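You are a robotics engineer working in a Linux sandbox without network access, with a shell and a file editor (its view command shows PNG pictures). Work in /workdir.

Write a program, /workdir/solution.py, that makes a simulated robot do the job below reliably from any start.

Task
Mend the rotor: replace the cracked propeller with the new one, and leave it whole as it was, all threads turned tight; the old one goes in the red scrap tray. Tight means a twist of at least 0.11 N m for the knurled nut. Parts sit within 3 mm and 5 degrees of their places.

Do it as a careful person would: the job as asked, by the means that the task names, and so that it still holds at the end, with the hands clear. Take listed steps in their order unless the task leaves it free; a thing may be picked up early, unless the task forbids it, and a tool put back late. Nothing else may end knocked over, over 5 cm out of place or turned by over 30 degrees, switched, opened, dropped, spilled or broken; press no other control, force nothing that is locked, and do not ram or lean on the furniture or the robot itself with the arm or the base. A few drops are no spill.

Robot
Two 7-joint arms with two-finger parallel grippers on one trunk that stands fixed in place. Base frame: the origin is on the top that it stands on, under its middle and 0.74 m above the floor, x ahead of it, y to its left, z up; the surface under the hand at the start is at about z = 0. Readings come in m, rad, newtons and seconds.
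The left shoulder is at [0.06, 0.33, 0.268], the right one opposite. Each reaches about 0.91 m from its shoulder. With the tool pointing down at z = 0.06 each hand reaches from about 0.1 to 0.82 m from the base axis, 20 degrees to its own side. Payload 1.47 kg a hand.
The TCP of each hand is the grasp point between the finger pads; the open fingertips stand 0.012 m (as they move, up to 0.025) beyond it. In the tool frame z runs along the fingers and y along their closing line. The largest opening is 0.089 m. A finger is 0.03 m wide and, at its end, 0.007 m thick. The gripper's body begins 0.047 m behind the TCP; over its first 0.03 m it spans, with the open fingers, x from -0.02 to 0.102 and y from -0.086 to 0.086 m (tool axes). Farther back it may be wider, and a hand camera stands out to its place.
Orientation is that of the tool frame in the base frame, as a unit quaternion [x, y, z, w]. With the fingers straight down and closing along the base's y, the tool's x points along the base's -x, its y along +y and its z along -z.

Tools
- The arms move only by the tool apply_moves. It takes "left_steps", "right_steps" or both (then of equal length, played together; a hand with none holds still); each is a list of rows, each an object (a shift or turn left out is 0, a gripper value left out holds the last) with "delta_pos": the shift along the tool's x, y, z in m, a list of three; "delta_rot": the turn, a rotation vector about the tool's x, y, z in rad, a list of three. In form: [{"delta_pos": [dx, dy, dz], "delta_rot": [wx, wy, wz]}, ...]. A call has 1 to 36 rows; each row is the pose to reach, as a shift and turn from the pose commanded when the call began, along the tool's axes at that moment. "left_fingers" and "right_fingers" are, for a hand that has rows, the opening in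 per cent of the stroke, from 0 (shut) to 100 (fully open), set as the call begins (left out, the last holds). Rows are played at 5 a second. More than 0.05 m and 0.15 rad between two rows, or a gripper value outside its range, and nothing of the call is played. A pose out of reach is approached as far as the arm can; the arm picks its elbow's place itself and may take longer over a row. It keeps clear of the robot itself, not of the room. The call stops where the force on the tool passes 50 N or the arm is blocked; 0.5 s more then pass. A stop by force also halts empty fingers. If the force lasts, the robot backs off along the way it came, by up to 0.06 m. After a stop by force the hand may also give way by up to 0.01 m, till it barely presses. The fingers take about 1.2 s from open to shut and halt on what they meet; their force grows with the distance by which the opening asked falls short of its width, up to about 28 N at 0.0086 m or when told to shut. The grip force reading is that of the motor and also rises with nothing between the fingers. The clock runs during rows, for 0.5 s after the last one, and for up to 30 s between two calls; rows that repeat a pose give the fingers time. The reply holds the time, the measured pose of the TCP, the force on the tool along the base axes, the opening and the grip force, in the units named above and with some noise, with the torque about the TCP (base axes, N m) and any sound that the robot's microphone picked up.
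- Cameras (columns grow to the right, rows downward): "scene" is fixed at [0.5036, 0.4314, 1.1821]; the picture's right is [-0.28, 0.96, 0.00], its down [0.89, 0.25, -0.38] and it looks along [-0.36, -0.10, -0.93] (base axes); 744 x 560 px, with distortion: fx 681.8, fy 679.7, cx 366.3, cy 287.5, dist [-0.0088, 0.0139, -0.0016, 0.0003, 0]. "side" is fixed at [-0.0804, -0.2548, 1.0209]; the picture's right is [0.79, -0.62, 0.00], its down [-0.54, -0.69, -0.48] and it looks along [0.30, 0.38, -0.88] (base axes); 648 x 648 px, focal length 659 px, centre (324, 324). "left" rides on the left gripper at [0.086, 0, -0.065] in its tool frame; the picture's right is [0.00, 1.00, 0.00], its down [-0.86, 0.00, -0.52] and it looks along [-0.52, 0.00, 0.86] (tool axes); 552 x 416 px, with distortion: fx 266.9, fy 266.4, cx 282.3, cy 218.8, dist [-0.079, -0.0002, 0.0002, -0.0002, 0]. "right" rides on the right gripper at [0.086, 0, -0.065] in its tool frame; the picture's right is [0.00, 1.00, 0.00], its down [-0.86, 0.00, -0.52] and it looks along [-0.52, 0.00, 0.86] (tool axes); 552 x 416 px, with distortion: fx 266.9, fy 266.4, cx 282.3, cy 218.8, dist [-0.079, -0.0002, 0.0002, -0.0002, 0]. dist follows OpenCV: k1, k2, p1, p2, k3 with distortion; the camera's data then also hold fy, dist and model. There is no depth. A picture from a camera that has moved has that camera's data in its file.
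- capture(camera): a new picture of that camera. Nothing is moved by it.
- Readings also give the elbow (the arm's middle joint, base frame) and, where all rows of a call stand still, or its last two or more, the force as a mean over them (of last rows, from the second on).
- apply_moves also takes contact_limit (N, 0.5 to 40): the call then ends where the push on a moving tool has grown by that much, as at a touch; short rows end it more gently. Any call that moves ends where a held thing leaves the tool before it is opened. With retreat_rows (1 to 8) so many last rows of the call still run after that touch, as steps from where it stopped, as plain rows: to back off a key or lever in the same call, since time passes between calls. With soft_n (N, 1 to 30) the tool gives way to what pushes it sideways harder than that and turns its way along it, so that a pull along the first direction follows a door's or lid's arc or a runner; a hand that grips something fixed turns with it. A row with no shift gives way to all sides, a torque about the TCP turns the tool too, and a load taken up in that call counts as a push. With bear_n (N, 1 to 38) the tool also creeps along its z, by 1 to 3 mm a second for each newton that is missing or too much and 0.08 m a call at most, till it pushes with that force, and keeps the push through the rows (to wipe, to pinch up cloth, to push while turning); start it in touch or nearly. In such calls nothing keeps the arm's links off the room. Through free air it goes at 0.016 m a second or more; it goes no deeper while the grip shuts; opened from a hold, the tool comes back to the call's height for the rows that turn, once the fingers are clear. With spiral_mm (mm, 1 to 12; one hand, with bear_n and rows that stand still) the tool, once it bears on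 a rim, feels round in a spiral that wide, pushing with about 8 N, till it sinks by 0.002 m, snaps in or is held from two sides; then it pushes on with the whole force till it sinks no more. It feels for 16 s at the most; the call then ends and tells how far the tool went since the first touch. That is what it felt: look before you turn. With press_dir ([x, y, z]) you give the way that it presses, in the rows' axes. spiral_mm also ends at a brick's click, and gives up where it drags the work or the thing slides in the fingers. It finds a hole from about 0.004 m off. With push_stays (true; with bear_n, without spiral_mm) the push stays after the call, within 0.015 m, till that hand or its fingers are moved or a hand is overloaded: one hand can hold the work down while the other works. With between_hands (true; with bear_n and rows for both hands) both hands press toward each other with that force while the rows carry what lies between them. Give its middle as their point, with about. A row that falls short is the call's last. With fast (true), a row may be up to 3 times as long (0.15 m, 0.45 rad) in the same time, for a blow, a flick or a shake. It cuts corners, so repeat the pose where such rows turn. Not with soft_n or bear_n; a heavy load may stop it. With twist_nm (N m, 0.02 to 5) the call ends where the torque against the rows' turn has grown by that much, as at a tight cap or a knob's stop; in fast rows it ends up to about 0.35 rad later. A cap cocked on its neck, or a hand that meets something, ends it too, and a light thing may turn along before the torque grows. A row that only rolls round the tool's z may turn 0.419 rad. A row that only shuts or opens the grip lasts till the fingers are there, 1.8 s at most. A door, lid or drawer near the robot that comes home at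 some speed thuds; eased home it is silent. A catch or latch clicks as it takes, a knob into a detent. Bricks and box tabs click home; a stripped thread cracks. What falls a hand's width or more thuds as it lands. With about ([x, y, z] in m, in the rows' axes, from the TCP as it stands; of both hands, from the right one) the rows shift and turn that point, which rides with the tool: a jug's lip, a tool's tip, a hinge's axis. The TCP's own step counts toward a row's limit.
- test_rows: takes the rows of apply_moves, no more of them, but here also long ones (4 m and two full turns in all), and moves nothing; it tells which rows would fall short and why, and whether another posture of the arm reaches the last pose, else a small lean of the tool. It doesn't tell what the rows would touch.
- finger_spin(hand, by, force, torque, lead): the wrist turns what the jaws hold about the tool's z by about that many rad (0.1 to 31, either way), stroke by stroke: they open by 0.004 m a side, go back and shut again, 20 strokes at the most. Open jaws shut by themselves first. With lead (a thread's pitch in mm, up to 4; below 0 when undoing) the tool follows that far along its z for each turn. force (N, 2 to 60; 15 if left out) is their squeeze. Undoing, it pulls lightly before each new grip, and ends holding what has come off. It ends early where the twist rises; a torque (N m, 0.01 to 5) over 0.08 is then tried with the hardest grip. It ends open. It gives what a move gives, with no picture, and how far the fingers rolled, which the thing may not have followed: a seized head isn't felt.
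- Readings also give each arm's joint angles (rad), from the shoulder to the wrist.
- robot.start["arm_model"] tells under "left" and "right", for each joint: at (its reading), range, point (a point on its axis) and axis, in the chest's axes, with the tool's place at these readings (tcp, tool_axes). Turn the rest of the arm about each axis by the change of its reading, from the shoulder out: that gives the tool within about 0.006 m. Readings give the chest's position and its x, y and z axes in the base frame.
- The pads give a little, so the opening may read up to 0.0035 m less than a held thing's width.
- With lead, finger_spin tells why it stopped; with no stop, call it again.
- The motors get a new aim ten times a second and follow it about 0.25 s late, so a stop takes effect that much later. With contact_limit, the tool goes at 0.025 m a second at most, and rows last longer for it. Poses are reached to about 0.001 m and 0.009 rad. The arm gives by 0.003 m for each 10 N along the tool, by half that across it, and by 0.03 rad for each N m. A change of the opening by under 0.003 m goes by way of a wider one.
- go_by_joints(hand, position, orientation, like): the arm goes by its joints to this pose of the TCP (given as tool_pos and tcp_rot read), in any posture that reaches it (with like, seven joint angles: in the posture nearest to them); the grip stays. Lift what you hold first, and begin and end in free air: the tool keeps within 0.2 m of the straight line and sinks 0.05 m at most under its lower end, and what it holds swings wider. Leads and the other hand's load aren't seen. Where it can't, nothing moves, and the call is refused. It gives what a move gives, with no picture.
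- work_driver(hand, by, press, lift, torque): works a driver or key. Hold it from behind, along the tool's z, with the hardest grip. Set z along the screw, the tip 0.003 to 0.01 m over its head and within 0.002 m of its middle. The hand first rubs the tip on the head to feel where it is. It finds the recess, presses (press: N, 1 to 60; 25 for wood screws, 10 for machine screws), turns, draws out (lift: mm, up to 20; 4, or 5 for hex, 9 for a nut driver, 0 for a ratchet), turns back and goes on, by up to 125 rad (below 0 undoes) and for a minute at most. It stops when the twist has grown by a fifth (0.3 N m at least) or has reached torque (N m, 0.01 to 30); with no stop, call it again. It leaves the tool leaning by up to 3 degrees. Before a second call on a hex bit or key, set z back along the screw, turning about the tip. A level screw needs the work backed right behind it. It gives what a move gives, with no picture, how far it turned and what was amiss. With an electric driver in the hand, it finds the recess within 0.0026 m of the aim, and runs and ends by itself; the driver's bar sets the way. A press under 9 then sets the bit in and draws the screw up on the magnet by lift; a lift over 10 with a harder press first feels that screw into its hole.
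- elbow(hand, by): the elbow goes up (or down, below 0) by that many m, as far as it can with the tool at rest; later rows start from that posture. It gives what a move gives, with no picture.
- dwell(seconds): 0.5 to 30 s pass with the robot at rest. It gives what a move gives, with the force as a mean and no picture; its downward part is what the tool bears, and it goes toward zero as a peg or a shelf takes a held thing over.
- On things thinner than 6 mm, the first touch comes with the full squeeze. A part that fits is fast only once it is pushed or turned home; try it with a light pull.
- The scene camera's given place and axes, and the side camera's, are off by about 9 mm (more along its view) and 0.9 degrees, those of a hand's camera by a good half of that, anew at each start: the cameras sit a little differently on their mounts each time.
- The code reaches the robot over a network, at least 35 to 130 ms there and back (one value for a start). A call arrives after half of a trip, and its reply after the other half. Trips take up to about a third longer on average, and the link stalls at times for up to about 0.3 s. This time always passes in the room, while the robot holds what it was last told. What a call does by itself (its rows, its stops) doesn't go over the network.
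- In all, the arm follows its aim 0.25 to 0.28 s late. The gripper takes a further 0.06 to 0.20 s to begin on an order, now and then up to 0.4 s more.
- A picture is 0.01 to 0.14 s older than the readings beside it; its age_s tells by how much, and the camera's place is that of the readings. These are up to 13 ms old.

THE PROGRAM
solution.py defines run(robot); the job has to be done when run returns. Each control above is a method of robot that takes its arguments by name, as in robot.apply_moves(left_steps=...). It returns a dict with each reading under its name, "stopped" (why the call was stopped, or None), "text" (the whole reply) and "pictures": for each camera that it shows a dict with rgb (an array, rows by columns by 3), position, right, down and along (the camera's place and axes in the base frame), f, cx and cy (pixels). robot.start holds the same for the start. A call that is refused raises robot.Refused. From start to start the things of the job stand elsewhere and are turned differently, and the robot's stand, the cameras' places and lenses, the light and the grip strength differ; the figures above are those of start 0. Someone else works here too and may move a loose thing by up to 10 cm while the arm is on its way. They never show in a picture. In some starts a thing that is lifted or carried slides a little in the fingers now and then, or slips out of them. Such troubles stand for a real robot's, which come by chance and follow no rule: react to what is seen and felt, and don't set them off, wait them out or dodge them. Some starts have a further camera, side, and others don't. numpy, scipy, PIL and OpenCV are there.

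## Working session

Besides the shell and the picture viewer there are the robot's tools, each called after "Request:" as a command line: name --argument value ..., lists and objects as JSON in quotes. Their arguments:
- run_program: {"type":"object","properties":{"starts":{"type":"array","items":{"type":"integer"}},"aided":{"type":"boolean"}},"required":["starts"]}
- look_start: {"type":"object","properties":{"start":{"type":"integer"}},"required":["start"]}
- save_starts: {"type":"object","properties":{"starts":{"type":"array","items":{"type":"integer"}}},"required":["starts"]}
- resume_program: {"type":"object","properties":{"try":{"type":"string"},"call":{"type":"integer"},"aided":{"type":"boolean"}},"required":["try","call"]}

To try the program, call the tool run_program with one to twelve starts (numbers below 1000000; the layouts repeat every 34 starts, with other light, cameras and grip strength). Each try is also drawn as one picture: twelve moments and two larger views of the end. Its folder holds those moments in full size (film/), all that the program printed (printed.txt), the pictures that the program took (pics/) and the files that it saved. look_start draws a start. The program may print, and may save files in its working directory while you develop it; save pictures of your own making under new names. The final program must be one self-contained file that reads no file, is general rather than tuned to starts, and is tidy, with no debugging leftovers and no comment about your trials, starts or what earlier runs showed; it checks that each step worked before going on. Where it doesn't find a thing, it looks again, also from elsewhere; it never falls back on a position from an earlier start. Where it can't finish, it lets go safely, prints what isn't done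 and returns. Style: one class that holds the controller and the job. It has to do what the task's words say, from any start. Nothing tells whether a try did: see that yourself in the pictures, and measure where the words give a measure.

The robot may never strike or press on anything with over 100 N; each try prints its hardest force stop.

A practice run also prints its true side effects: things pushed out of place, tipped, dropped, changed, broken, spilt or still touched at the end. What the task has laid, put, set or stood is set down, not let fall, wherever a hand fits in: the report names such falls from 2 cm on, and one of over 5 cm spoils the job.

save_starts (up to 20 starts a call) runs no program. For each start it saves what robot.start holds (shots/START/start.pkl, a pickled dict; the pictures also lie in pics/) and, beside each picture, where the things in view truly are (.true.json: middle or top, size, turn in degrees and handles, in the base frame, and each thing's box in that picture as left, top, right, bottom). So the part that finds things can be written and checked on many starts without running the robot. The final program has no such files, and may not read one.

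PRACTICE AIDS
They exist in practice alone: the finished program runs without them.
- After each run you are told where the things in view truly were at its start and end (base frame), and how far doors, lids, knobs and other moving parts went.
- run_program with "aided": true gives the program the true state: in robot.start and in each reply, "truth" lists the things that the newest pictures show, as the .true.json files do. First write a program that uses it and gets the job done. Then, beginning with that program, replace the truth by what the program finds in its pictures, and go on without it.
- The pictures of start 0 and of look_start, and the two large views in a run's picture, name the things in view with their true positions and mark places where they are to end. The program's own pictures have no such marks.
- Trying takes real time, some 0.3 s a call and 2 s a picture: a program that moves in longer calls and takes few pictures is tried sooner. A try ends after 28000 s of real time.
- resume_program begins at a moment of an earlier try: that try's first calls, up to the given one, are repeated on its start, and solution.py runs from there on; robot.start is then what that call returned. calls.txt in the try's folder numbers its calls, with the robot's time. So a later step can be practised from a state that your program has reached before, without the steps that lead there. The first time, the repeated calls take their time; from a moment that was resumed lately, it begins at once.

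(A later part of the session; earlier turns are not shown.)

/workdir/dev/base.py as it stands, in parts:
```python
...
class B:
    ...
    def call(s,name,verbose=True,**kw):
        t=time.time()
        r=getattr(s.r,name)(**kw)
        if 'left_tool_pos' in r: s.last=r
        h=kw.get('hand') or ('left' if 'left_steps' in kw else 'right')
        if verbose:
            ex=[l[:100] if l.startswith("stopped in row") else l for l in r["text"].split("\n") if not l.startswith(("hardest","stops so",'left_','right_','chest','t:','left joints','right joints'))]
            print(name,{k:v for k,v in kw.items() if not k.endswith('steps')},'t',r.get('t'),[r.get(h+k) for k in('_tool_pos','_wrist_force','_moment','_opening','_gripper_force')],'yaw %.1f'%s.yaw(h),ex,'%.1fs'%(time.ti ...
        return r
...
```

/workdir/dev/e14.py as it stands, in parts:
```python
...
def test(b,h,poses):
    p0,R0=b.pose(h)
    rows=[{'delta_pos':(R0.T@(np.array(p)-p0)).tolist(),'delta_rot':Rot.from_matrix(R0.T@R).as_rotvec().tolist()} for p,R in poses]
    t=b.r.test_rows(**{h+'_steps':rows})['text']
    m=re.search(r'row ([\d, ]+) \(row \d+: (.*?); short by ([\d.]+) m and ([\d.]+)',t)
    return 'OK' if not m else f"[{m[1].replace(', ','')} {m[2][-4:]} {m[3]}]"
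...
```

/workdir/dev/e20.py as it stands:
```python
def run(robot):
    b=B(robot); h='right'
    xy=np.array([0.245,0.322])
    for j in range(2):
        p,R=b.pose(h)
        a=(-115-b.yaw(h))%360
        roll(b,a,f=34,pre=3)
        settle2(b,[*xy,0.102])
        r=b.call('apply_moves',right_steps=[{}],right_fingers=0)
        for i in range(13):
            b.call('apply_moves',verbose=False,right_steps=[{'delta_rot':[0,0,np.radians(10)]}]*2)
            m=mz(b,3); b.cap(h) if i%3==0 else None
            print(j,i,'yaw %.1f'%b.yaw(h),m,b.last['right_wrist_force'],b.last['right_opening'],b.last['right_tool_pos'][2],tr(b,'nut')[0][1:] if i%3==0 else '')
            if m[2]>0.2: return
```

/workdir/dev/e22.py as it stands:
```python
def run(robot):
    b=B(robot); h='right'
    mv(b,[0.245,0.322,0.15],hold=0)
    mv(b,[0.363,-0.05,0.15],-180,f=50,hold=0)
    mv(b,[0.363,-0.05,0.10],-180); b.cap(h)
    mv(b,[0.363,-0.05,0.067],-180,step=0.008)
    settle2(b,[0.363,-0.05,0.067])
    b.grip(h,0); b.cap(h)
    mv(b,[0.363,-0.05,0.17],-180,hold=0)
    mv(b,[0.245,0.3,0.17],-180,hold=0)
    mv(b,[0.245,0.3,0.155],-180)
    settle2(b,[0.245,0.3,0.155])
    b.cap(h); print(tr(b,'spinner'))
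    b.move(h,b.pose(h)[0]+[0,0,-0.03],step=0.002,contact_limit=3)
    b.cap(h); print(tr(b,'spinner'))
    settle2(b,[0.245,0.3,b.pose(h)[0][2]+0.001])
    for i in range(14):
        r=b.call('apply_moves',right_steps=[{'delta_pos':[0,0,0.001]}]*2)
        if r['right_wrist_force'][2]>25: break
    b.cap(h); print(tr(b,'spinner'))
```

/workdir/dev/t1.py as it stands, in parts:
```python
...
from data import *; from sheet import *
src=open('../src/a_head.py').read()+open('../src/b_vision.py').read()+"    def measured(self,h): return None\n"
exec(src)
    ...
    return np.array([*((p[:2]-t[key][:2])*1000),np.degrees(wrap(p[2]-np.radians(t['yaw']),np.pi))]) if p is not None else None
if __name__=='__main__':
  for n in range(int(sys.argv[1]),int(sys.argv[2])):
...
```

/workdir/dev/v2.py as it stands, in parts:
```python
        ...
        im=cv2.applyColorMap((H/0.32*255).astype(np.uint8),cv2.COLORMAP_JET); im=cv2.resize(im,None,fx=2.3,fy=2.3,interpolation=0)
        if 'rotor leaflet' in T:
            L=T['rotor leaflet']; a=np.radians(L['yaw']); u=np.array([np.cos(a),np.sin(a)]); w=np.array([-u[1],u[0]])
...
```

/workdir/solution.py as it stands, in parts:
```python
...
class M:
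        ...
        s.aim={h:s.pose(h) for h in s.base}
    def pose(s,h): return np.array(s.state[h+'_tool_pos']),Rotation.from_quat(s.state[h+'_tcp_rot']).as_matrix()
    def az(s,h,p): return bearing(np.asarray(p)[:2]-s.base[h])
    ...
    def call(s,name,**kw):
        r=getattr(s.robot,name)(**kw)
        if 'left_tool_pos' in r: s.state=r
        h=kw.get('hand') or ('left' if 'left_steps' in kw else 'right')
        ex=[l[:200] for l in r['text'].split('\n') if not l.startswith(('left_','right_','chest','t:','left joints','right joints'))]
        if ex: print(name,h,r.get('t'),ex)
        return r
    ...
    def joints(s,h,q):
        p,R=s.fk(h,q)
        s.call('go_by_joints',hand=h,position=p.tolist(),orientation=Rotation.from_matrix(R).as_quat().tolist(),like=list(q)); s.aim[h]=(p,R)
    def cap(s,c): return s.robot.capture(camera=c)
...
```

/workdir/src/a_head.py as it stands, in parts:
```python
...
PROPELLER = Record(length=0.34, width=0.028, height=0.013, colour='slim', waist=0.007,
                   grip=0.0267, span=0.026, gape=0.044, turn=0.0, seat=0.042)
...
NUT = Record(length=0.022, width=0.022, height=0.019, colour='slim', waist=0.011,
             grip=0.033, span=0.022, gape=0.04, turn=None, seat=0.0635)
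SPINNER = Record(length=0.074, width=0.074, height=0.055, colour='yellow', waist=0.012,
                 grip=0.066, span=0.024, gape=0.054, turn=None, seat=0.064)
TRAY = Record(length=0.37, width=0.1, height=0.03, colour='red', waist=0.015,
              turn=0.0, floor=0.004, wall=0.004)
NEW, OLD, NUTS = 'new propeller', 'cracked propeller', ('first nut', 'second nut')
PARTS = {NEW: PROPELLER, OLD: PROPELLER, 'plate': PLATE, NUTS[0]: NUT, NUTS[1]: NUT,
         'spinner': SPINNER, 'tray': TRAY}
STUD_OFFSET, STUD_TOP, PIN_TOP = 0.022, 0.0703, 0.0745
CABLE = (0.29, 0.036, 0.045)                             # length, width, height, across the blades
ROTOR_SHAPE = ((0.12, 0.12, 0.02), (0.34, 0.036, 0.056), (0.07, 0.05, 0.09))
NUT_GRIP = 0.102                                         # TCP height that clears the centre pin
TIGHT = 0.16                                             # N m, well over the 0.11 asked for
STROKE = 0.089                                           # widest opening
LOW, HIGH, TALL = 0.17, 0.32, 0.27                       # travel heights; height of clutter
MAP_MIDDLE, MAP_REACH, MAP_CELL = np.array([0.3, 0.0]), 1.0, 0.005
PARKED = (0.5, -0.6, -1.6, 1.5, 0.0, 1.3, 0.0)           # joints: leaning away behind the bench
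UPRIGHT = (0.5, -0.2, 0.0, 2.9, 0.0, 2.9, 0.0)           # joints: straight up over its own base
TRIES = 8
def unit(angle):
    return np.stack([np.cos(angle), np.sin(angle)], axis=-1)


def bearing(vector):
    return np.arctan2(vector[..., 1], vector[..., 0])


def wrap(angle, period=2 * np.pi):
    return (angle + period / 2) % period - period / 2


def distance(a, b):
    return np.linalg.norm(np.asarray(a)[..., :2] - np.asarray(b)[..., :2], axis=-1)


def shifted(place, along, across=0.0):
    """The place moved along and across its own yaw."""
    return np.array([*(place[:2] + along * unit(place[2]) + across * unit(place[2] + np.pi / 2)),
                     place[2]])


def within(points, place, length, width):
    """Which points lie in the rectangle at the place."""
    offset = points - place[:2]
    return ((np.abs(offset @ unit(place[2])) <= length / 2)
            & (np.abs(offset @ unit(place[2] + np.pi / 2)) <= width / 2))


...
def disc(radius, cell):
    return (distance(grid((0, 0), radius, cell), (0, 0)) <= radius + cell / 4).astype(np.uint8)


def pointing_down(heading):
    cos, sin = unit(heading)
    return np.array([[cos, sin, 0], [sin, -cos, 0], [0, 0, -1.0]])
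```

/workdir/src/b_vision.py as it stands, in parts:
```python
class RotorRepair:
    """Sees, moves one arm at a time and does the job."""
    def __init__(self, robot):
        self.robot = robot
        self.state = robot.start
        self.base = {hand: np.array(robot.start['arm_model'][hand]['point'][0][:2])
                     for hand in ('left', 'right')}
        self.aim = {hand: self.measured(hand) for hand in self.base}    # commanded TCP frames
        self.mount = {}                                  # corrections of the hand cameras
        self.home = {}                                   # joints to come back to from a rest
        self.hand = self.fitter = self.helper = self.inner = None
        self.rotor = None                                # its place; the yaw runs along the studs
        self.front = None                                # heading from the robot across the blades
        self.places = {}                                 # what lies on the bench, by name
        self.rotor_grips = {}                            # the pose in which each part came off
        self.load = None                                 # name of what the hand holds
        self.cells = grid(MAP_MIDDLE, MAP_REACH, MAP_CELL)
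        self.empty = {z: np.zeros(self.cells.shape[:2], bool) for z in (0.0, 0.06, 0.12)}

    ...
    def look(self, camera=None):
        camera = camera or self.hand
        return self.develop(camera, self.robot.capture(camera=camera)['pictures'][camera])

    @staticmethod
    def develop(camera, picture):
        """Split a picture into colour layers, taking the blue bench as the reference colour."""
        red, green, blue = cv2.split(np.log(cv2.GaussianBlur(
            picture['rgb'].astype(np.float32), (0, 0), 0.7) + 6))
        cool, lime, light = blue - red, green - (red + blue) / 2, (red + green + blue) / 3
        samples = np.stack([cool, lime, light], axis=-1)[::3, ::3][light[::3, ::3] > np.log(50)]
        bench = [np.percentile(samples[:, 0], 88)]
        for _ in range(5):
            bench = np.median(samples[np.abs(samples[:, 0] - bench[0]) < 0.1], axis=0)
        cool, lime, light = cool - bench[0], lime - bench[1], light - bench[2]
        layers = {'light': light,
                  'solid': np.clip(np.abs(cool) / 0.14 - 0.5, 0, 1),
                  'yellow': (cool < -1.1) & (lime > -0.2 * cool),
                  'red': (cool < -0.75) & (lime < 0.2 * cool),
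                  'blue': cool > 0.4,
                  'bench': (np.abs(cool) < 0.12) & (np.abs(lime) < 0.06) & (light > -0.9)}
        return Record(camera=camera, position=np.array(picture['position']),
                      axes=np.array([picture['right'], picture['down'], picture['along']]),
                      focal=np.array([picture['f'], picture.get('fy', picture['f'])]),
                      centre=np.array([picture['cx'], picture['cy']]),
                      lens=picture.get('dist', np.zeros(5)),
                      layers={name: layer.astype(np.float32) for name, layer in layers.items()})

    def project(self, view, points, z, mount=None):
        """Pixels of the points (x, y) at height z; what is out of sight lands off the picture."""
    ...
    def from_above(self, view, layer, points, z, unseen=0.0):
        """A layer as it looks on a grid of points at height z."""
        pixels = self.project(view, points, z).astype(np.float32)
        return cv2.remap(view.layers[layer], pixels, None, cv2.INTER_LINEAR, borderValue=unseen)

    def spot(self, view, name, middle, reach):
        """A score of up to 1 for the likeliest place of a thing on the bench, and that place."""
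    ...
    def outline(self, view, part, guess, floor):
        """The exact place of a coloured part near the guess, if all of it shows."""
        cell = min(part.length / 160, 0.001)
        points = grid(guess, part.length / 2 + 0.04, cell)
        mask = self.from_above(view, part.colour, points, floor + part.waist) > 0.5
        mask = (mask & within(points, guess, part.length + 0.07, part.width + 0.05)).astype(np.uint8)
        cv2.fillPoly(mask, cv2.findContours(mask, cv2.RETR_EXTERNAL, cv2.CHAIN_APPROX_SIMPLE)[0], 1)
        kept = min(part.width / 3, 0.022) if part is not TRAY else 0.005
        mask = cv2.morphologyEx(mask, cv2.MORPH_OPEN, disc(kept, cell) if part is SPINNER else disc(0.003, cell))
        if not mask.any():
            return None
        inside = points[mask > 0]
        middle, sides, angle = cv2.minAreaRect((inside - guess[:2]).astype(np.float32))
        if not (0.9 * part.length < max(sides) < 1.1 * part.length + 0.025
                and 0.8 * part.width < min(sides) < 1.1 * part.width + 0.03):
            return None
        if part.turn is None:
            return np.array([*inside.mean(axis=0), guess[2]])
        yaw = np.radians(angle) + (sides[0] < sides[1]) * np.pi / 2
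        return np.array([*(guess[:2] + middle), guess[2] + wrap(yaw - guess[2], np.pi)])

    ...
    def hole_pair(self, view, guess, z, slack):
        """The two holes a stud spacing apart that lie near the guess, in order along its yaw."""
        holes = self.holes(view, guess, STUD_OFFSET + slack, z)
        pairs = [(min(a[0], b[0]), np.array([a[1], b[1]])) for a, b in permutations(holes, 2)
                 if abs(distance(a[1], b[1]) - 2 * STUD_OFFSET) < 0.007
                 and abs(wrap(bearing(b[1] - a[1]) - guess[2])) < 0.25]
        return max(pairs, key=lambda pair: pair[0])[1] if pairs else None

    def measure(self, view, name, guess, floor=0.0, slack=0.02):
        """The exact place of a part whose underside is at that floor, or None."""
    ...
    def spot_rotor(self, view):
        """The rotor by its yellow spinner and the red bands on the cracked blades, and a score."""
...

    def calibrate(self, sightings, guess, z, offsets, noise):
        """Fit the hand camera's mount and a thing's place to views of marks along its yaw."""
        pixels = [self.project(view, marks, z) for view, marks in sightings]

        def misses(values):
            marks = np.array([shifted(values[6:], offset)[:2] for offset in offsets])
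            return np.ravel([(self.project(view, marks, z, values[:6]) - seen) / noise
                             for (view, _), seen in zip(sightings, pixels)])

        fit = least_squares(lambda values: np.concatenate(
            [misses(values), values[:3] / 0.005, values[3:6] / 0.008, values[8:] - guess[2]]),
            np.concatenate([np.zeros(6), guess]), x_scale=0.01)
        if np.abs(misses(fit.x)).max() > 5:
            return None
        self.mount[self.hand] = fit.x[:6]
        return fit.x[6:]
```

```bash
cd /workdir/src; sed -i "s/colour='yellow', waist=0.012/colour='yellow', waist=0.016/" a_head.py
python3 - <<'EOF'
s=open('b_vision.py').read()
s=s.replace('''        camera = camera or self.hand
        return self.develop(camera, self.robot.capture(camera=camera)['pictures'][camera])
''','''        camera = camera or self.hand
        view = self.develop(camera, self.robot.capture(camera=camera)['pictures'][camera])
        self.chart(view)
        return view
''')
s=s.replace('''        layers = {'light': light,
                  'solid': np.clip(np.abs(cool) / 0.14 - 0.5, 0, 1),
                  'yellow': (cool < -1.1) & (lime > -0.2 * cool),
                  'red': (cool < -0.75) & (lime < 0.2 * cool),
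                  'blue': cool > 0.4,
                  'bench': (np.abs(cool) < 0.12) & (np.abs(lime) < 0.06) & (light > -0.9)}
''','''        layers = {'light': light,
                  'solid': np.clip(np.abs(cool) / 0.14 - 0.5, 0, 1),
                  'yellow': (cool < -1.1) & (lime > -0.2 * cool),
                  'red': (cool < -0.75) & (lime < 0.2 * cool),
                  'blue': cool > 0.4}
        ground = (np.abs(cool) < 0.12) & (np.abs(lime) < 0.06) & (light > -0.9) | layers['red']
        ground = cv2.morphologyEx(ground.astype(np.uint8), cv2.MORPH_OPEN, np.ones((3, 3)))
        _, patches, sizes, _ = cv2.connectedComponentsWithStats(ground)
        layers['ground'] = ground & (sizes[patches, cv2.CC_STAT_AREA] > 1500)
''')
s=s.replace('''        kept = min(part.width / 3, 0.022) if part is not TRAY else 0.005
        mask = cv2.morphologyEx(mask, cv2.MORPH_OPEN, disc(kept, cell) if part is SPINNER else disc(0.003, cell))
''','''        mask = cv2.morphologyEx(mask, cv2.MORPH_OPEN, disc(0.022 if part is SPINNER else 0.003, cell))
        if part is TRAY:                                 # its ends alone: a load hides the middle
            mask[within(points, guess, part.length / 2, 1)] = 0
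''')
a=s.index("    def calibrate(")
s=s[:a]+'''    def calibrate(self, find, guess, z, offsets, heights, noise):
        """Fit the hand camera's mount and a thing's place to its marks as seen from several poses.

        The marks lie at height z, at the offsets along the thing's yaw; find(view) gives them.
        """
        heading, sightings = self.pose()[3], []
        for height, turn in zip(heights, (-0.9, 0.9, 0.0, -1.0, 1.0)):
            poses = [np.array([*guess[:2], height, heading + turn * share]) for share in (1, 0.6, 0.3)]
            pose = next((pose for pose in poses if self.clearance(pose) > 0 and self.possible([pose])), None)
            if pose is not None:
                self.move(pose, hold=2)
                view = self.look()
                marks = find(view)
                if marks is not None:
                    sightings.append((view, self.project(view, marks, z)))
        if len(sightings) < 3:
            raise RuntimeError('too few clear views to check the hand camera by')

        def misses(values):
            marks = np.array([shifted(values[6:], offset)[:2] for offset in offsets])
            return np.ravel([(self.project(view, marks, z, values[:6]) - seen) / noise
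                             for view, seen in sightings])

        fit = least_squares(lambda values: np.concatenate(
            [misses(values), values[:3] / 0.004, values[3:6] / 0.008, values[8:] - guess[2]]),
            np.concatenate([np.zeros(6), guess]), x_scale=0.01)
        if np.abs(misses(fit.x)).max() > 6:
            raise RuntimeError('the views of the hand camera disagree')
        self.mount[self.hand] = fit.x[:6]
        return fit.x[6:]

'''
s=s.replace('''        self.rotor_grips = {}                            # the pose in which each part came off
        self.load = None                                 # name of what the hand holds
''','''        self.mounted = {OLD, 'plate', *NUTS, 'spinner'}  # what sits on the rotor
        self.rotor_grips = {}                            # the pose in which each part came off
        self.hub_offset = 0.0                            # how far off its middle a hub is gripped
        self.load = None                                 # name of what the hand holds
        self.lift = 0.0                                  # TCP height over the load's underside
''').replace('''        self.mount = {} ''','''        self.trust = dict.fromkeys(self.base, 10)        # how many readings each aim is worth
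        self.mount = {} ''')
open('b_vision.py','w').write(s)
EOF
cat > c_motion.py <<'EOF'
    # Room on the bench

    def chart(self, view):
        """Note as empty the space through which the view shows the bench or the tray."""
        for z, empty in self.empty.items():
            empty |= self.from_above(view, 'ground', self.cells, z) > 0.5

    def heights(self, without):
        """A map of the heights of all things but one; space never seen empty counts as tall."""
        unknown = ~np.all(list(self.empty.values()), axis=0)
        clutter = cv2.morphologyEx(unknown.astype(np.uint8), cv2.MORPH_OPEN, disc(0.03, MAP_CELL))
        heights = TALL * clutter * (self.cells[..., 0] > 0.16) * (distance(self.cells, self.rotor) > 0.12)
        boxes = [(self.rotor, *box) for box in ROTOR_SHAPE] + [(self.cable(), *CABLE)]
        if 'spinner' in self.mounted:
            boxes.append((self.rotor, SPINNER.length, SPINNER.width, SPINNER.seat + SPINNER.height))
        boxes += [(place, PARTS[name].length, PARTS[name].width, PARTS[name].height)
                  for name, place in self.places.items() if name != without]
        for place, length, width, height in boxes:
            heights = np.maximum(heights, height * within(self.cells, place, length, width))
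        for column in (*self.base.values(), (0, 0)):
            heights[distance(self.cells, column) < 0.055] = 1.0
        return heights

    def cable(self):
        return self.rotor + [0, 0, np.pi / 2]

    @staticmethod
    def room(taken, poses, discs):
        """The least distance from discs (x, y, radius in the hand's axes) to the taken cells."""
        free = cv2.distanceTransform((~taken).astype(np.uint8), cv2.DIST_L2, 5) * MAP_CELL
        ahead, aside = unit(poses[..., 3]), unit(poses[..., 3] + np.pi / 2)
        gaps = []
        for x, y, radius in discs:
            cell = (poses[..., :2] + x * ahead + y * aside - MAP_MIDDLE + MAP_REACH) / MAP_CELL
            cell = np.clip(np.rint(cell).astype(int), 0, len(free) - 1)
            gaps.append(free[cell[..., 0], cell[..., 1]] - radius)
        return np.min(gaps, axis=0)

    @staticmethod
    def footprint(part):
        """Discs that cover a gripped part."""
        reach = (part.length - part.width) / 2
        return [(*(along * unit(part.turn or 0.0)), part.width / 2 + 0.002)
                for along in np.linspace(-reach, reach, 1 + int(reach / 0.01))]

    def clearance(self, poses, name=None):
        """The free distance round the hand, with a part in it, at poses of one height."""
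        name = name or self.load
        part, heights, z = PARTS.get(name), self.heights(name), poses[..., 2].min()
        side = (part.gape if part else self.opening()) / 2
        levels = [(-0.025, [(0, side + 0.004, 0.016), (0, -side - 0.004, 0.016)]),
                  (0.005, [(0, side + 0.015, 0.018), (0, -side - 0.015, 0.018)]),
                  (0.047, [(0, 0, 0.045), (0, 0.058, 0.028), (0, -0.058, 0.028), (0.085, 0, 0.028)])]
        if part:
            levels.append((-part.grip, self.footprint(part)))
        return np.min([self.room(heights > max(z + bottom - 0.006, 0), poses, discs)
                       for bottom, discs in levels], axis=0)

    def reach_margin(self, hand, points):
        """How far points lie inside the hand's working ring.

        The arm farther from the rotor stands by the end of the bench, where a wall may be.
        It works stretched out, so that its elbow never swings back behind its shoulder.
        """
        reach = distance(points, self.base[hand])
        return np.minimum(reach - (0.2 if hand == self.inner else 0.35), 0.78 - reach)

    def free_places(self, name, hands):
        """Places where a part can be set down and picked up again by the hands, best first."""
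        part = PARTS[name]
        points = self.cells[::4, ::4].reshape(-1, 2)
        points = points[np.all([self.reach_margin(hand, points) > 0.025 for hand in hands], axis=0)
                        & (distance(points, self.rotor) < 0.55)]
        headings = self.front + np.arange(24) * np.pi / 12
        poses = np.array([[(*point, part.grip, heading) for heading in headings] for point in points])
        taken = (self.heights(name) > 0) | ~self.empty[0.0]
        gap = np.minimum(self.room(taken, poses, self.footprint(part)) - 0.02, self.clearance(poses, name))
        score = np.full(gap.shape, 0.028)
        for hand in hands:
            roll = wrap(poses[..., 3] - bearing(poses[..., :2] - self.base[hand]))
            usable = np.where(np.abs(roll) < 2.5, gap, -1)
            if part.turn is not None:
                usable = np.maximum(usable, np.roll(usable, 12, axis=1))
            score = np.minimum(score, usable)
        score = np.where(score > 0, 20 * score - distance(poses, self.rotor)
                         - 0.02 * np.abs(wrap(headings - self.front)), -np.inf)
        places = []
        while len(places) < 5 and np.isfinite(score.max()):
            pose = poses[np.unravel_index(np.argmax(score), score.shape)]
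            places.append(np.array([*pose[:2], pose[3] - (part.turn or 0.0)]))
            score[distance(poses, pose) < 0.035] = -np.inf
        if not places:
            raise RuntimeError(f'there is no room on the bench for the {name}')
        return places

    # The working arm

    def measured(self, hand):
        return (np.array(self.state[f'{hand}_tool_pos']),
                Rotation.from_quat(self.state[f'{hand}_tcp_rot']).as_matrix())

    def tcp(self):
        return np.array(self.state[f'{self.hand}_tool_pos'])

    def opening(self):
        return self.state[f'{self.hand}_opening']

    def pose_at(self, point, z, heading):
        """A pose whose heading is unwound to within the wrist's range."""
        azimuth = bearing(np.asarray(point)[:2] - self.base[self.hand])
        return np.array([*point[:2], z, azimuth + wrap(heading - azimuth)])

    def pose(self, z=None, heading=None):
        """The commanded pose, or that pose at another height or heading."""
        position, axes = self.aim[self.hand]
        pose = self.pose_at(position, position[2] if z is None else z, bearing(axes[:, 0]))
        return pose if heading is None else np.array([*pose[:3], heading])

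    def rows(self, poses):
        position, axes = self.aim[self.hand]
        return [{'delta_pos': (axes.T @ (pose[:3] - position)).tolist(),
                 'delta_rot': Rotation.from_matrix(axes.T @ pointing_down(pose[3])).as_rotvec().tolist()}
                for pose in poses]

    @staticmethod
    def line(start, end, step, turn):
        """Evenly spaced poses after the start, up to the end."""
        count = np.ceil(max(1, np.linalg.norm(end[:3] - start[:3]) / step, abs(end[3] - start[3]) / turn))
        return list(np.linspace(start, end, int(count) + 1)[1:])

    def possible(self, corners):
        """Whether the arm can pass through the poses one after the other."""
        corners = [self.pose(), *corners]
        if any(abs(pose[3] - bearing(pose[:2] - self.base[self.hand])) > 2.9 for pose in corners[1:]):
            return False
        poses = [pose for leg in zip(corners, corners[1:]) for pose in self.line(*leg, 0.3, 1.2)]
        return 'every row is in reach' in self.robot.test_rows(**{f'{self.hand}_steps': self.rows(poses)})['text']

    def play(self, poses, opening=None, **options):
        """Play poses as one call; tell whether it ran to its end. Raises if the load is lost."""
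        hand = self.hand
        if opening is not None:
            options[f'{hand}_fingers'] = min(100.0, 100 * opening / STROKE)
        self.state = self.robot.apply_moves(**{f'{hand}_steps': self.rows(poses)}, **options)
        ended = not self.state['stopped'] and 'out of reach' not in self.state['text']
        if ended and 'bear_n' not in options:
            self.aim[hand] = (poses[-1][:3].copy(), pointing_down(poses[-1][3]))
        else:
            self.aim[hand] = self.measured(hand)
            self.trust[hand] = 0 if 'bear_n' in options else 2
        if self.load and self.opening() < PARTS[self.load].span - 0.007:
            name, self.load = self.load, None
            if name not in self.mounted:
                self.places[name] = np.array([*self.tcp()[:2], self.pose()[3] - (PARTS[name].turn or 0.0)])
            raise RuntimeError(f'the {name} slipped out of the fingers')
        return ended

    def move(self, pose, hold=0, **options):
        """Go straight to a pose through free air.

        Readings scatter round the commanded pose, which no reply tells, so after a touch
        it is estimated anew as their running mean.
        """
        poses = self.line(self.pose(), pose, 0.03 if self.load else 0.04, 0.14) + [pose] * hold
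        for first in range(0, len(poses), 20):
            if not self.play(poses[first:first + 20], **options):
                raise RuntimeError('the arm was stopped on its way')
        hand = self.hand
        if hold or self.trust[hand] == 0:
            self.trust[hand] = min(self.trust[hand] + 1, 10)
            share, (position, axes), (seen, seen_axes) = 1 / self.trust[hand], self.aim[hand], self.measured(hand)
            tilt = Rotation.from_matrix(axes.T @ seen_axes).as_rotvec()
            self.aim[hand] = (position + share * (seen - position),
                              axes @ Rotation.from_rotvec(share * tilt).as_matrix())

    def roll(self, pose, wait=0, **options):
        """Turn quickly about the hand's own axis to a pose; tell whether it got there."""
        start = self.pose()
        return self.play([start] * (1 + wait) + self.line(start, pose, 0.01, 0.39), **options)

    def fingers(self, opening):
        self.play([self.pose()] * 5, opening)

    def feel(self, z, force):
        """Go slowly straight up or down to a height; tell whether a touch ended that."""
        return not self.play(self.line(self.pose(), self.pose(z), 0.0015, 1)[:36], contact_limit=force)

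    def rise(self, z=LOW):
        if self.pose()[2] < z - 0.002:
            self.move(self.pose(z))

    def routes(self, goal):
        """A few ways to a pose, as lists of corner poses, the shortest and freest first."""
        start = self.pose()
        vias = self.cells[::12, ::12].reshape(-1, 2)
        vias = [(start[:2] + goal[:2]) / 2, *vias[self.reach_margin(self.hand, vias) > 0]]
        first, last, lowest = start[3], goal[3], max(start[2], goal[2])
        turns = ((first + last) / 2,) * 2, (first, first), (last, last), (first, last)
        ranked = []
        for z in sorted({lowest, max(lowest, HIGH)}):
            corners = np.array([[(*start[:2], z, first), (*via, z, arrive), (*via, z, leave), (*goal[:2], z, last)]
                                for via, (arrive, leave) in product(vias, turns)])
            legs = np.diff(corners, axis=1)
            poses = corners[:, :-1, None] + legs[:, :, None] * np.linspace(0, 1, 15)[:, None]
            roll = np.abs(poses[..., 3] - bearing(poses[..., :2] - self.base[self.hand]))
            margin = self.reach_margin(self.hand, poses) - 0.3 * max(min(z, HIGH) - LOW, 0) * (self.hand != self.inner)
            lack = (np.maximum(0.035 - self.clearance(poses), 0) + np.maximum(-margin, 0)
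                    + np.maximum(roll - 2.85, 0))
            lengths = np.linalg.norm(legs * [1, 1, 1, 0.15], axis=-1)
            costs = (lengths * (1 + ((lack / 0.005) ** 2).mean(axis=-1))).sum(axis=-1) + 5 * (z - lowest)
            for _ in range(3):
                best = np.argmin(costs)
                ranked.append((costs[best], list(corners[best])))
                costs[distance(corners[:, 1], corners[best, 1]) < 0.05] = np.inf
        return [corners for _, corners in sorted(ranked, key=lambda route: route[0])]

    def approach(self, poses):
        """Travel to just over the first of the poses that the arm can take, and give that pose."""
        self.rise()
        for pose in poses:
            over = np.array([*pose[:2], max(pose[2], LOW), pose[3]])
            close = np.linalg.norm((over - self.pose()) * [1, 1, 1, 0.15]) < 0.03
            for corners in [[]] if close else self.routes(over):
                if self.possible([*corners, over, pose]):
                    self.follow([*corners, over])
                    return pose
        raise RuntimeError(f'the {self.hand} arm cannot get to where it is needed')

    def follow(self, corners):
        """Go through corner poses, pausing only where the way really bends."""
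        for corner, after in zip(corners, corners[1:]):
            here = self.pose()
            legs = [np.linalg.norm((a - b) * [1, 1, 1, 0.15])
                    for a, b in ((here, corner), (corner, after), (here, after))]
            if legs[0] + legs[1] - legs[2] > 1e-4:
                self.move(corner)
        self.move(corners[-1], hold=2)

    def go_by_joints(self, joints):
        model = self.robot.start['arm_model'][self.hand]
        turn, shift = np.eye(3), np.zeros(3)
        for angle, zero, point, axis in zip(joints, model['at'], model['point'], model['axis']):
            pivot, step = turn @ point + shift, Rotation.from_rotvec(turn @ axis * (angle - zero)).as_matrix()
            turn, shift = step @ turn, step @ (shift - pivot) + pivot
        chest = np.array(self.robot.start['chest axes']).T
        position = chest @ (turn @ model['tcp'] + shift) + self.robot.start['chest position']
        axes = chest @ turn @ np.array(model['tool_axes']).T
        self.state = self.robot.go_by_joints(
            hand=self.hand, position=position.tolist(), like=list(joints),
            orientation=Rotation.from_matrix(axes).as_quat().tolist())
        if self.state['stopped']:
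            self.aim[self.hand] = self.measured(self.hand)
            raise RuntimeError(f'the {self.hand} arm was stopped on its way')
        self.aim[self.hand] = (position, axes)

    def rest(self):
        """Put the working arm out of the other's way."""
        hand = self.hand
        if hand == self.fitter:
            azimuth = 0.25 if hand == 'right' else -0.25
            point = self.base[hand] + 0.48 * unit(azimuth)
            self.approach([self.pose_at(point, 0.4, azimuth + turn) for turn in (0, 1.5, -1.5)])
        else:
            pose, joints = self.home[hand]
            self.approach([pose])
            self.go_by_joints(PARKED if hand == self.inner else UPRIGHT)

    def use(self, hand):
        if hand != self.hand:
            self.rest()
            self.hand = hand
            if hand == self.helper:
                self.go_by_joints(self.home[hand][1])

EOF
cat > d_job.py <<'EOF'
    # Finding things

    def fixed_views(self):
        return [self.look(camera) for camera in self.robot.start['pictures'] if camera not in self.base]

    def look_round(self):
        """Turn the raised hand on the spot and look to four sides."""
        azimuth = bearing(self.tcp() - [*self.base[self.hand], 0])
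        views = []
        for turn in np.copysign(1, self.pose()[3] - azimuth) * np.array([2.35, 0.8, -0.8, -2.35]):
            if self.possible([self.pose(heading=azimuth + turn)]):
                self.move(self.pose(heading=azimuth + turn), hold=2)
                views.append(self.look())
        return views

    def survey(self):
        """Find the rotor, share out the work, clear the helper away and find the other things."""
        views = [self.develop(*shot) for shot in self.robot.start['pictures'].items()]
        for view in views:
            self.chart(view)
        for self.hand, z in (('left', 0.42), ('right', 0.33)):
            self.rise(z)
            self.home[self.hand] = (self.pose(), self.state[f'{self.hand}_joint angles'])
        for self.hand in ('right', 'left'):
            views += self.look_round() + self.fixed_views()
            score, self.rotor = max((self.spot_rotor(view) for view in views), key=lambda found: found[0])
            if score > 0.6:
                break
        else:
            raise RuntimeError('the rotor is not in sight')
        self.inner = min(self.base, key=lambda hand: distance(self.rotor, self.base[hand]))
        right_fits = self.reach_margin('right', self.rotor) > -0.025
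        self.fitter, self.helper = ('right', 'left') if right_fits else ('left', 'right')
        self.face_rotor()
        self.hand = self.helper
        self.use(self.fitter)
        views += self.fixed_views()
        for name in (NEW, 'tray'):
            score, place = max((self.spot(view, name, self.rotor, 0.6) for view in views), key=lambda found: found[0])
            if score > 0.6:
                self.places[name] = place
            else:
                self.search(name)

    def face_rotor(self):
        across = self.rotor[2] + np.pi / 2
        outward = bearing(self.rotor[:2] - self.base[self.inner])
        self.front = outward + wrap(across - outward, np.pi)

    def views_round(self, place):
        """Views of a place and of the bench beside it, one by one, from different sides."""
        yield from self.fixed_views()
        for along, turn in product((0, -0.22, 0.22), (0, 1.5, -1.5)):
            point = place[:2] + along * unit(self.front + np.pi / 2)
            away = point - self.base[self.hand]
            point = self.base[self.hand] + unit(bearing(away)) * np.clip(np.linalg.norm(away), 0.4, 0.7)
            try:
                self.approach([self.pose_at(point, HIGH, self.front + turn)])
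            except RuntimeError:
                continue
            yield self.look()

    def search(self, name):
        """Find a thing that is not where it was."""
        last, best = self.places.get(name, self.rotor), (0.45, None)
        for view in self.views_round(last):
            best = max(best, self.spot(view, name, last, 0.4 if name in self.places else 0.6),
                       key=lambda found: found[0])
            if best[0] > 0.7:
                break
        if best[1] is None:
            raise RuntimeError(f'the {name} is not in sight')
        self.places[name] = best[1]

    def see_below(self, name):
        """Look for a thing under the hand and note its place; search if it is not there."""
        view, last = self.look(), self.places[name]
        place = self.measure(view, name, last)
        if place is None:
            score, rough = self.spot(view, name, last, 0.13)
            if score < 0.4:
                self.search(name)
                raise RuntimeError(f'the {name} was not where it had been')
            rough[2] = last[2] if PARTS[name].turn is None else last[2] + wrap(rough[2] - last[2], np.pi)
            place = self.measure(view, name, rough)
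            if place is None:
                self.places[name] = rough
                raise RuntimeError(f'the {name} did not show clearly')
        self.places[name] = place
        return place

    def gauge_rotor(self):
        """Check the fitter's camera on the spinner, which also tells just where that is."""
        self.fingers(SPINNER.gape)
        self.approach([self.pose_at(self.rotor, HIGH, self.front + turn) for turn in (0, 0.5, -0.5)])
        score, place = self.spot_rotor(self.look())
        if score < 0.6:
            raise RuntimeError('the rotor does not show under the hand')
        self.rotor = place
        self.face_rotor()
        self.move(self.pose_at(place, HIGH, self.front))

        def find(view):
            dome = self.outline(view, SPINNER, place, SPINNER.seat)
            return None if dome is None else dome[None, :2]

        self.rotor = self.calibrate(find, place, SPINNER.seat + SPINNER.waist, [0], (0.24, 0.24, 0.17, 0.17, 0.17), 1.0)

    def gauge_pair(self, place, z):
        """Check the hand's camera on two holes a stud spacing apart, and give their place."""
        return self.calibrate(lambda view: self.hole_pair(view, place, z, 0.02), place, z, [-STUD_OFFSET, STUD_OFFSET],
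                              z + np.array([0.09, 0.09, 0.05, 0.05, 0.05]), 0.4)

    def gauge_studs(self):
        self.fingers(SPINNER.gape)
        self.approach([self.pose_at(self.rotor, LOW, self.front)])
        self.rotor = self.gauge_pair(self.rotor, NUT.seat + NUT.height)
        self.face_rotor()

    # Handling parts on the bench

    def grips(self, name, place, floor=0.0):
        """Poses that hold a part at a place, the freest first."""
        part = PARTS[name]
        turns = (np.array([0, 1, -1, 2, -2, 3, -3, 4, -4]) * np.pi / 6 if part.turn is None
                 else part.turn + np.array([0, np.pi]))
        offset = self.hub_offset if part is PROPELLER and self.hand == self.fitter else 0.0
        poses = np.array([self.pose_at(place[:2] - offset * unit(heading), floor + part.grip, heading)
                          for heading in place[2] + turns])
        cost = -np.minimum(self.clearance(poses, name), 0.015)
        if part.turn is not None:
            cost += 0.001 * np.abs(poses[:, 3] - self.pose()[3])
        return poses[np.argsort(cost, kind='stable')]

    def over(self, place, name, height):
        """The pose nearest in heading to the present one that holds a part at a place."""
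        part, heading = PARTS[name], self.pose()[3]
        if part.turn is not None:
            heading += wrap(place[2] + part.turn - heading, np.pi)
        offset = self.hub_offset if part is PROPELLER and self.hand == self.fitter else 0.0
        return np.array([*(place[:2] - offset * unit(heading)), height, heading])

    def grasp(self, name, pose, floor):
        """Go straight down to the pose and shut the fingers on the part."""
        part = PARTS[name]
        self.move(pose + [0, 0, 0.004, 0], contact_limit=5)
        self.feel(pose[2], 4)
        self.fingers(0)
        if abs(self.opening() - part.span + 0.001) > 0.004:
            self.fingers(part.gape)
            raise RuntimeError(f'the fingers did not shut on the {name}')
        self.load, self.lift = name, self.tcp()[2] - floor

    def release(self):
        part, self.load = PARTS[self.load], None
        self.fingers(part.gape)

    def pick_up(self, name):
        if self.load == name:
            return
        part = PARTS[name]
        self.rise()
        self.fingers(part.gape)
        for _ in range(3):
            pose = self.approach(self.grips(name, self.places[name]))
            place = self.see_below(name)
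            if np.linalg.norm((self.over(place, name, pose[2]) - pose) * [1, 1, 1, 0.1]) < 0.02:
                break
        else:
            raise RuntimeError(f'the {name} does not stay in one place')
        if self.hand not in self.mount and part is PROPELLER:
            place = self.places[name] = self.gauge_pair(place, part.height)
            self.move(self.pose(heading=pose[3]))
        self.move(self.over(place, name, part.height + 0.055), hold=2, contact_limit=5)
        if distance(self.see_below(name), place) > 0.012:
            raise RuntimeError(f'the {name} has moved')
        self.move(self.over(self.places[name], name, part.height + 0.055), hold=2)
        self.grasp(name, self.pose(part.grip), 0.0)
        if part is PROPELLER:
            self.draw_out(self.places[name])
        self.rise()

    def draw_out(self, place):
        """Slide a gripped propeller lengthwise from under the rotor's cable, if it lies there."""
        def under(shift):
            blades = np.array([shifted(place, shift + along)[:2] for along in np.linspace(-0.17, 0.17, 35)])
            return within(blades, self.cable(), CABLE[0] + 0.03, CABLE[1] + 0.03).any()

        shift = next((shift for shift in sorted(np.arange(-0.2, 0.2, 0.01), key=abs) if not under(shift)), 0)
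        if abs(shift) > 0.005:
            self.move(self.pose() + [0, 0, 0.003, 0])
            self.move(self.pose() + [*(shift * unit(place[2])), 0, 0], contact_limit=5)

    def lower(self, floor, slack=0.004):
        """Lower the load till it touches, which has to be at that floor."""
        z = floor + self.lift
        try:
            self.move(self.pose(z + 0.008), contact_limit=4)
        except RuntimeError:
            self.rise(self.pose()[2] + 0.02)
            raise
        if not self.feel(z - 0.012, 3) or abs(self.tcp()[2] - z) > slack:
            self.rise(z + 0.03)
            raise RuntimeError(f'the {self.load} did not come to rest at the right height')

    def park(self, hands):
        """Set the load down on the open bench, within reach of the hands."""
        name = self.load
        places = self.free_places(name, hands)
        pose = self.approach([pose for place in places for pose in self.grips(name, place)[:2]])
        place = np.array([*pose[:2], pose[3] - (PARTS[name].turn or 0.0)])
        try:
            self.lower(0.0, 0.008)
        except RuntimeError:
            self.empty[0.0][distance(self.cells, place) < 0.03] = False
            raise
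        self.release()
        self.places[name] = place
        self.move(self.pose(PARTS[name].height + 0.055), hold=2)
        self.see_below(name)
        self.rise()

    def take(self, name, hand):
        """Get a part from the bench into a hand; the other brings it nearer if need be."""
        if self.load == name and self.hand == hand:
            return
        if self.reach_margin(hand, self.places[name]) < 0:
            self.use(self.helper if hand == self.fitter else self.fitter)
            self.pick_up(name)
            self.park(self.base)
        self.use(hand)
        self.pick_up(name)

    # Work on the rotor

    def stud(self, name):
        return shifted(self.rotor, STUD_OFFSET * (2 * NUTS.index(name) - 1))[:2]

    def lift_off(self, name):
        """Grip the spinner, the plate or the propeller and draw it straight up off the rotor."""
        part = PARTS[name]
        self.rise()
        self.fingers(part.gape)
        headings = [self.front + np.pi / 2, self.front - np.pi / 2] if part is PROPELLER else [self.front]
        offsets = (0.0, 0.006, 0.011, -0.006, -0.011) if part is PROPELLER else (0.0,)
        pose = self.approach([self.pose_at(self.rotor[:2] - offset * unit(heading), part.seat + part.grip, heading)
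                              for offset, heading in product(offsets, headings)])
        if part is PROPELLER:
            self.hub_offset = float((self.rotor[:2] - pose[:2]) @ unit(pose[3]))
        self.rotor_grips[NEW if name == OLD else name] = pose
        self.grasp(name, pose, part.seat)
        if self.feel(pose[2] + (0.014 if part is SPINNER else 0.036), 25):
            self.feel(pose[2], 3)
            self.release()
            raise RuntimeError(f'the {name} does not come off')
        self.mounted.remove(name)

    def reach_nut(self, name):
        """Hover over a stud; give the least and the greatest heading that the hand has room for."""
        stud = self.stud(name)
        pose = self.approach([self.pose_at(stud, NUT_GRIP, self.front)])
        limits = []
        for side in (-1, 1):
            turns = (turn for turn in np.arange(1.5, 0.2, -0.15)
                     if self.possible([pose, pose + [0, 0, 0, side * (turn + 0.1)]]))
            limits.append(pose[3] + side * next(turns, 0.0))
        if limits[1] - limits[0] < 0.8:
            raise RuntimeError(f'there is no room to turn the {name}')
        return limits

    def spin(self, by, force, torque):
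        """Turn a nut with the wrist's own strokes; tell whether the twist rose to that torque."""
        self.state = self.robot.finger_spin(hand=self.hand, by=by, force=force, torque=torque, lead=np.sign(by))
        self.aim[self.hand], self.trust[self.hand] = self.measured(self.hand), 0
        return 'rose to the torque' in self.state['text']

    def grip_nut(self, name):
        self.play([self.pose()] * 4, 0)
        if abs(self.opening() - NUT.span + 0.001) > 0.003:
            self.fingers(NUT.gape)
            raise RuntimeError(f'the fingers did not shut on the {name}')

    def nut_is_fast(self):
        """Try the gripped nut with a light pull."""
        return self.feel(self.pose()[2] + 0.006, 5)

    def unscrew(self, name):
        self.rise()
        self.fingers(NUT_GAPE)
        least, most = self.reach_nut(name)
        start = np.array([*self.stud(name), NUT_GRIP, least])
        self.move(start + [0, 0, 0.03, 0], hold=2)
        self.move(start, contact_limit=5)
        turned = 0.0
        while turned < 10 * 2 * np.pi:
            self.grip_nut(name)
            self.roll(self.pose(heading=most))
            turned += most - least
            if turned > 4.5 * 2 * np.pi and not self.nut_is_fast():
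                self.load, self.lift = name, self.tcp()[2] - 0.006 - STUD_TOP
                self.mounted.remove(name)
                return
            stuck = abs(self.state[f'{self.hand}_moment'][2]) > 0.1
            self.roll(start, wait=3, opening=NUT_GAPE)
            if stuck and turned < 2 * np.pi:
                self.spin(-1.0, 60, 0.5)
                self.fingers(NUT_GAPE)
                self.move(start, hold=2)
        raise RuntimeError(f'the {name} does not come off')

    def in_hand(self):
        """The place of the load as the hand's camera shows it."""
        part, pose, tcp = PARTS[self.load], self.pose(), self.tcp()
        guess = np.array([*tcp[:2], pose[3] - (part.turn or 0.0)])
        if part is SPINNER:
            return guess
        place = self.measure(self.look(), self.load, guess, tcp[2] - self.lift)
        if place is None:
            name = self.load
            self.park([self.hand])
            raise RuntimeError(f'the {name} did not sit well in the fingers')
        return place

    def line_up(self, target, top):
        """Hold the load just over a top, in line with the target."""
        self.move(self.pose(top + 0.008 + self.lift), hold=2, contact_limit=4)
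        place = self.in_hand()
        turn = 0.0 if PARTS[self.load] is not PROPELLER else 0.0
        self.move(np.array([*(self.tcp()[:2] + target[:2] - place[:2]), self.pose()[2], self.pose()[3] + turn]), hold=2)

    def fit(self, name):
        """Put the propeller, the plate or the spinner on the rotor and push it home."""
        part = PARTS[name]
        self.take(name, self.fitter)
        self.approach([self.rotor_grips[name]])
        self.line_up(self.rotor, NUT.seat + NUT.height if part is SPINNER else PIN_TOP)
        home = part.seat + self.lift
        self.feel(home - 0.003, 4)
        self.play([self.pose()] * 5, bear_n=10, spiral_mm=4)
        if abs(self.tcp()[2] - home) > 0.0025:
            self.rise()
            raise RuntimeError(f'the {name} did not go home')
        self.release()
        self.mounted.add(name)
        del self.places[name]
        self.move(self.pose(self.pose()[2] + 0.05))
        self.look()

    def start_thread(self, name, least, most):
        self.move(self.pose(heading=most))
        self.line_up(self.stud(name), STUD_TOP)
        if not self.feel(STUD_TOP + self.lift - 0.005, 2.5):
            self.rise()
            raise RuntimeError(f'the {name} missed its stud')
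        self.roll(self.pose(heading=least), bear_n=3)
        if not self.nut_is_fast():
            self.rise()
            raise RuntimeError(f'the {name} did not take the thread')
        self.load = None
        self.mounted.add(name)
        del self.places[name]
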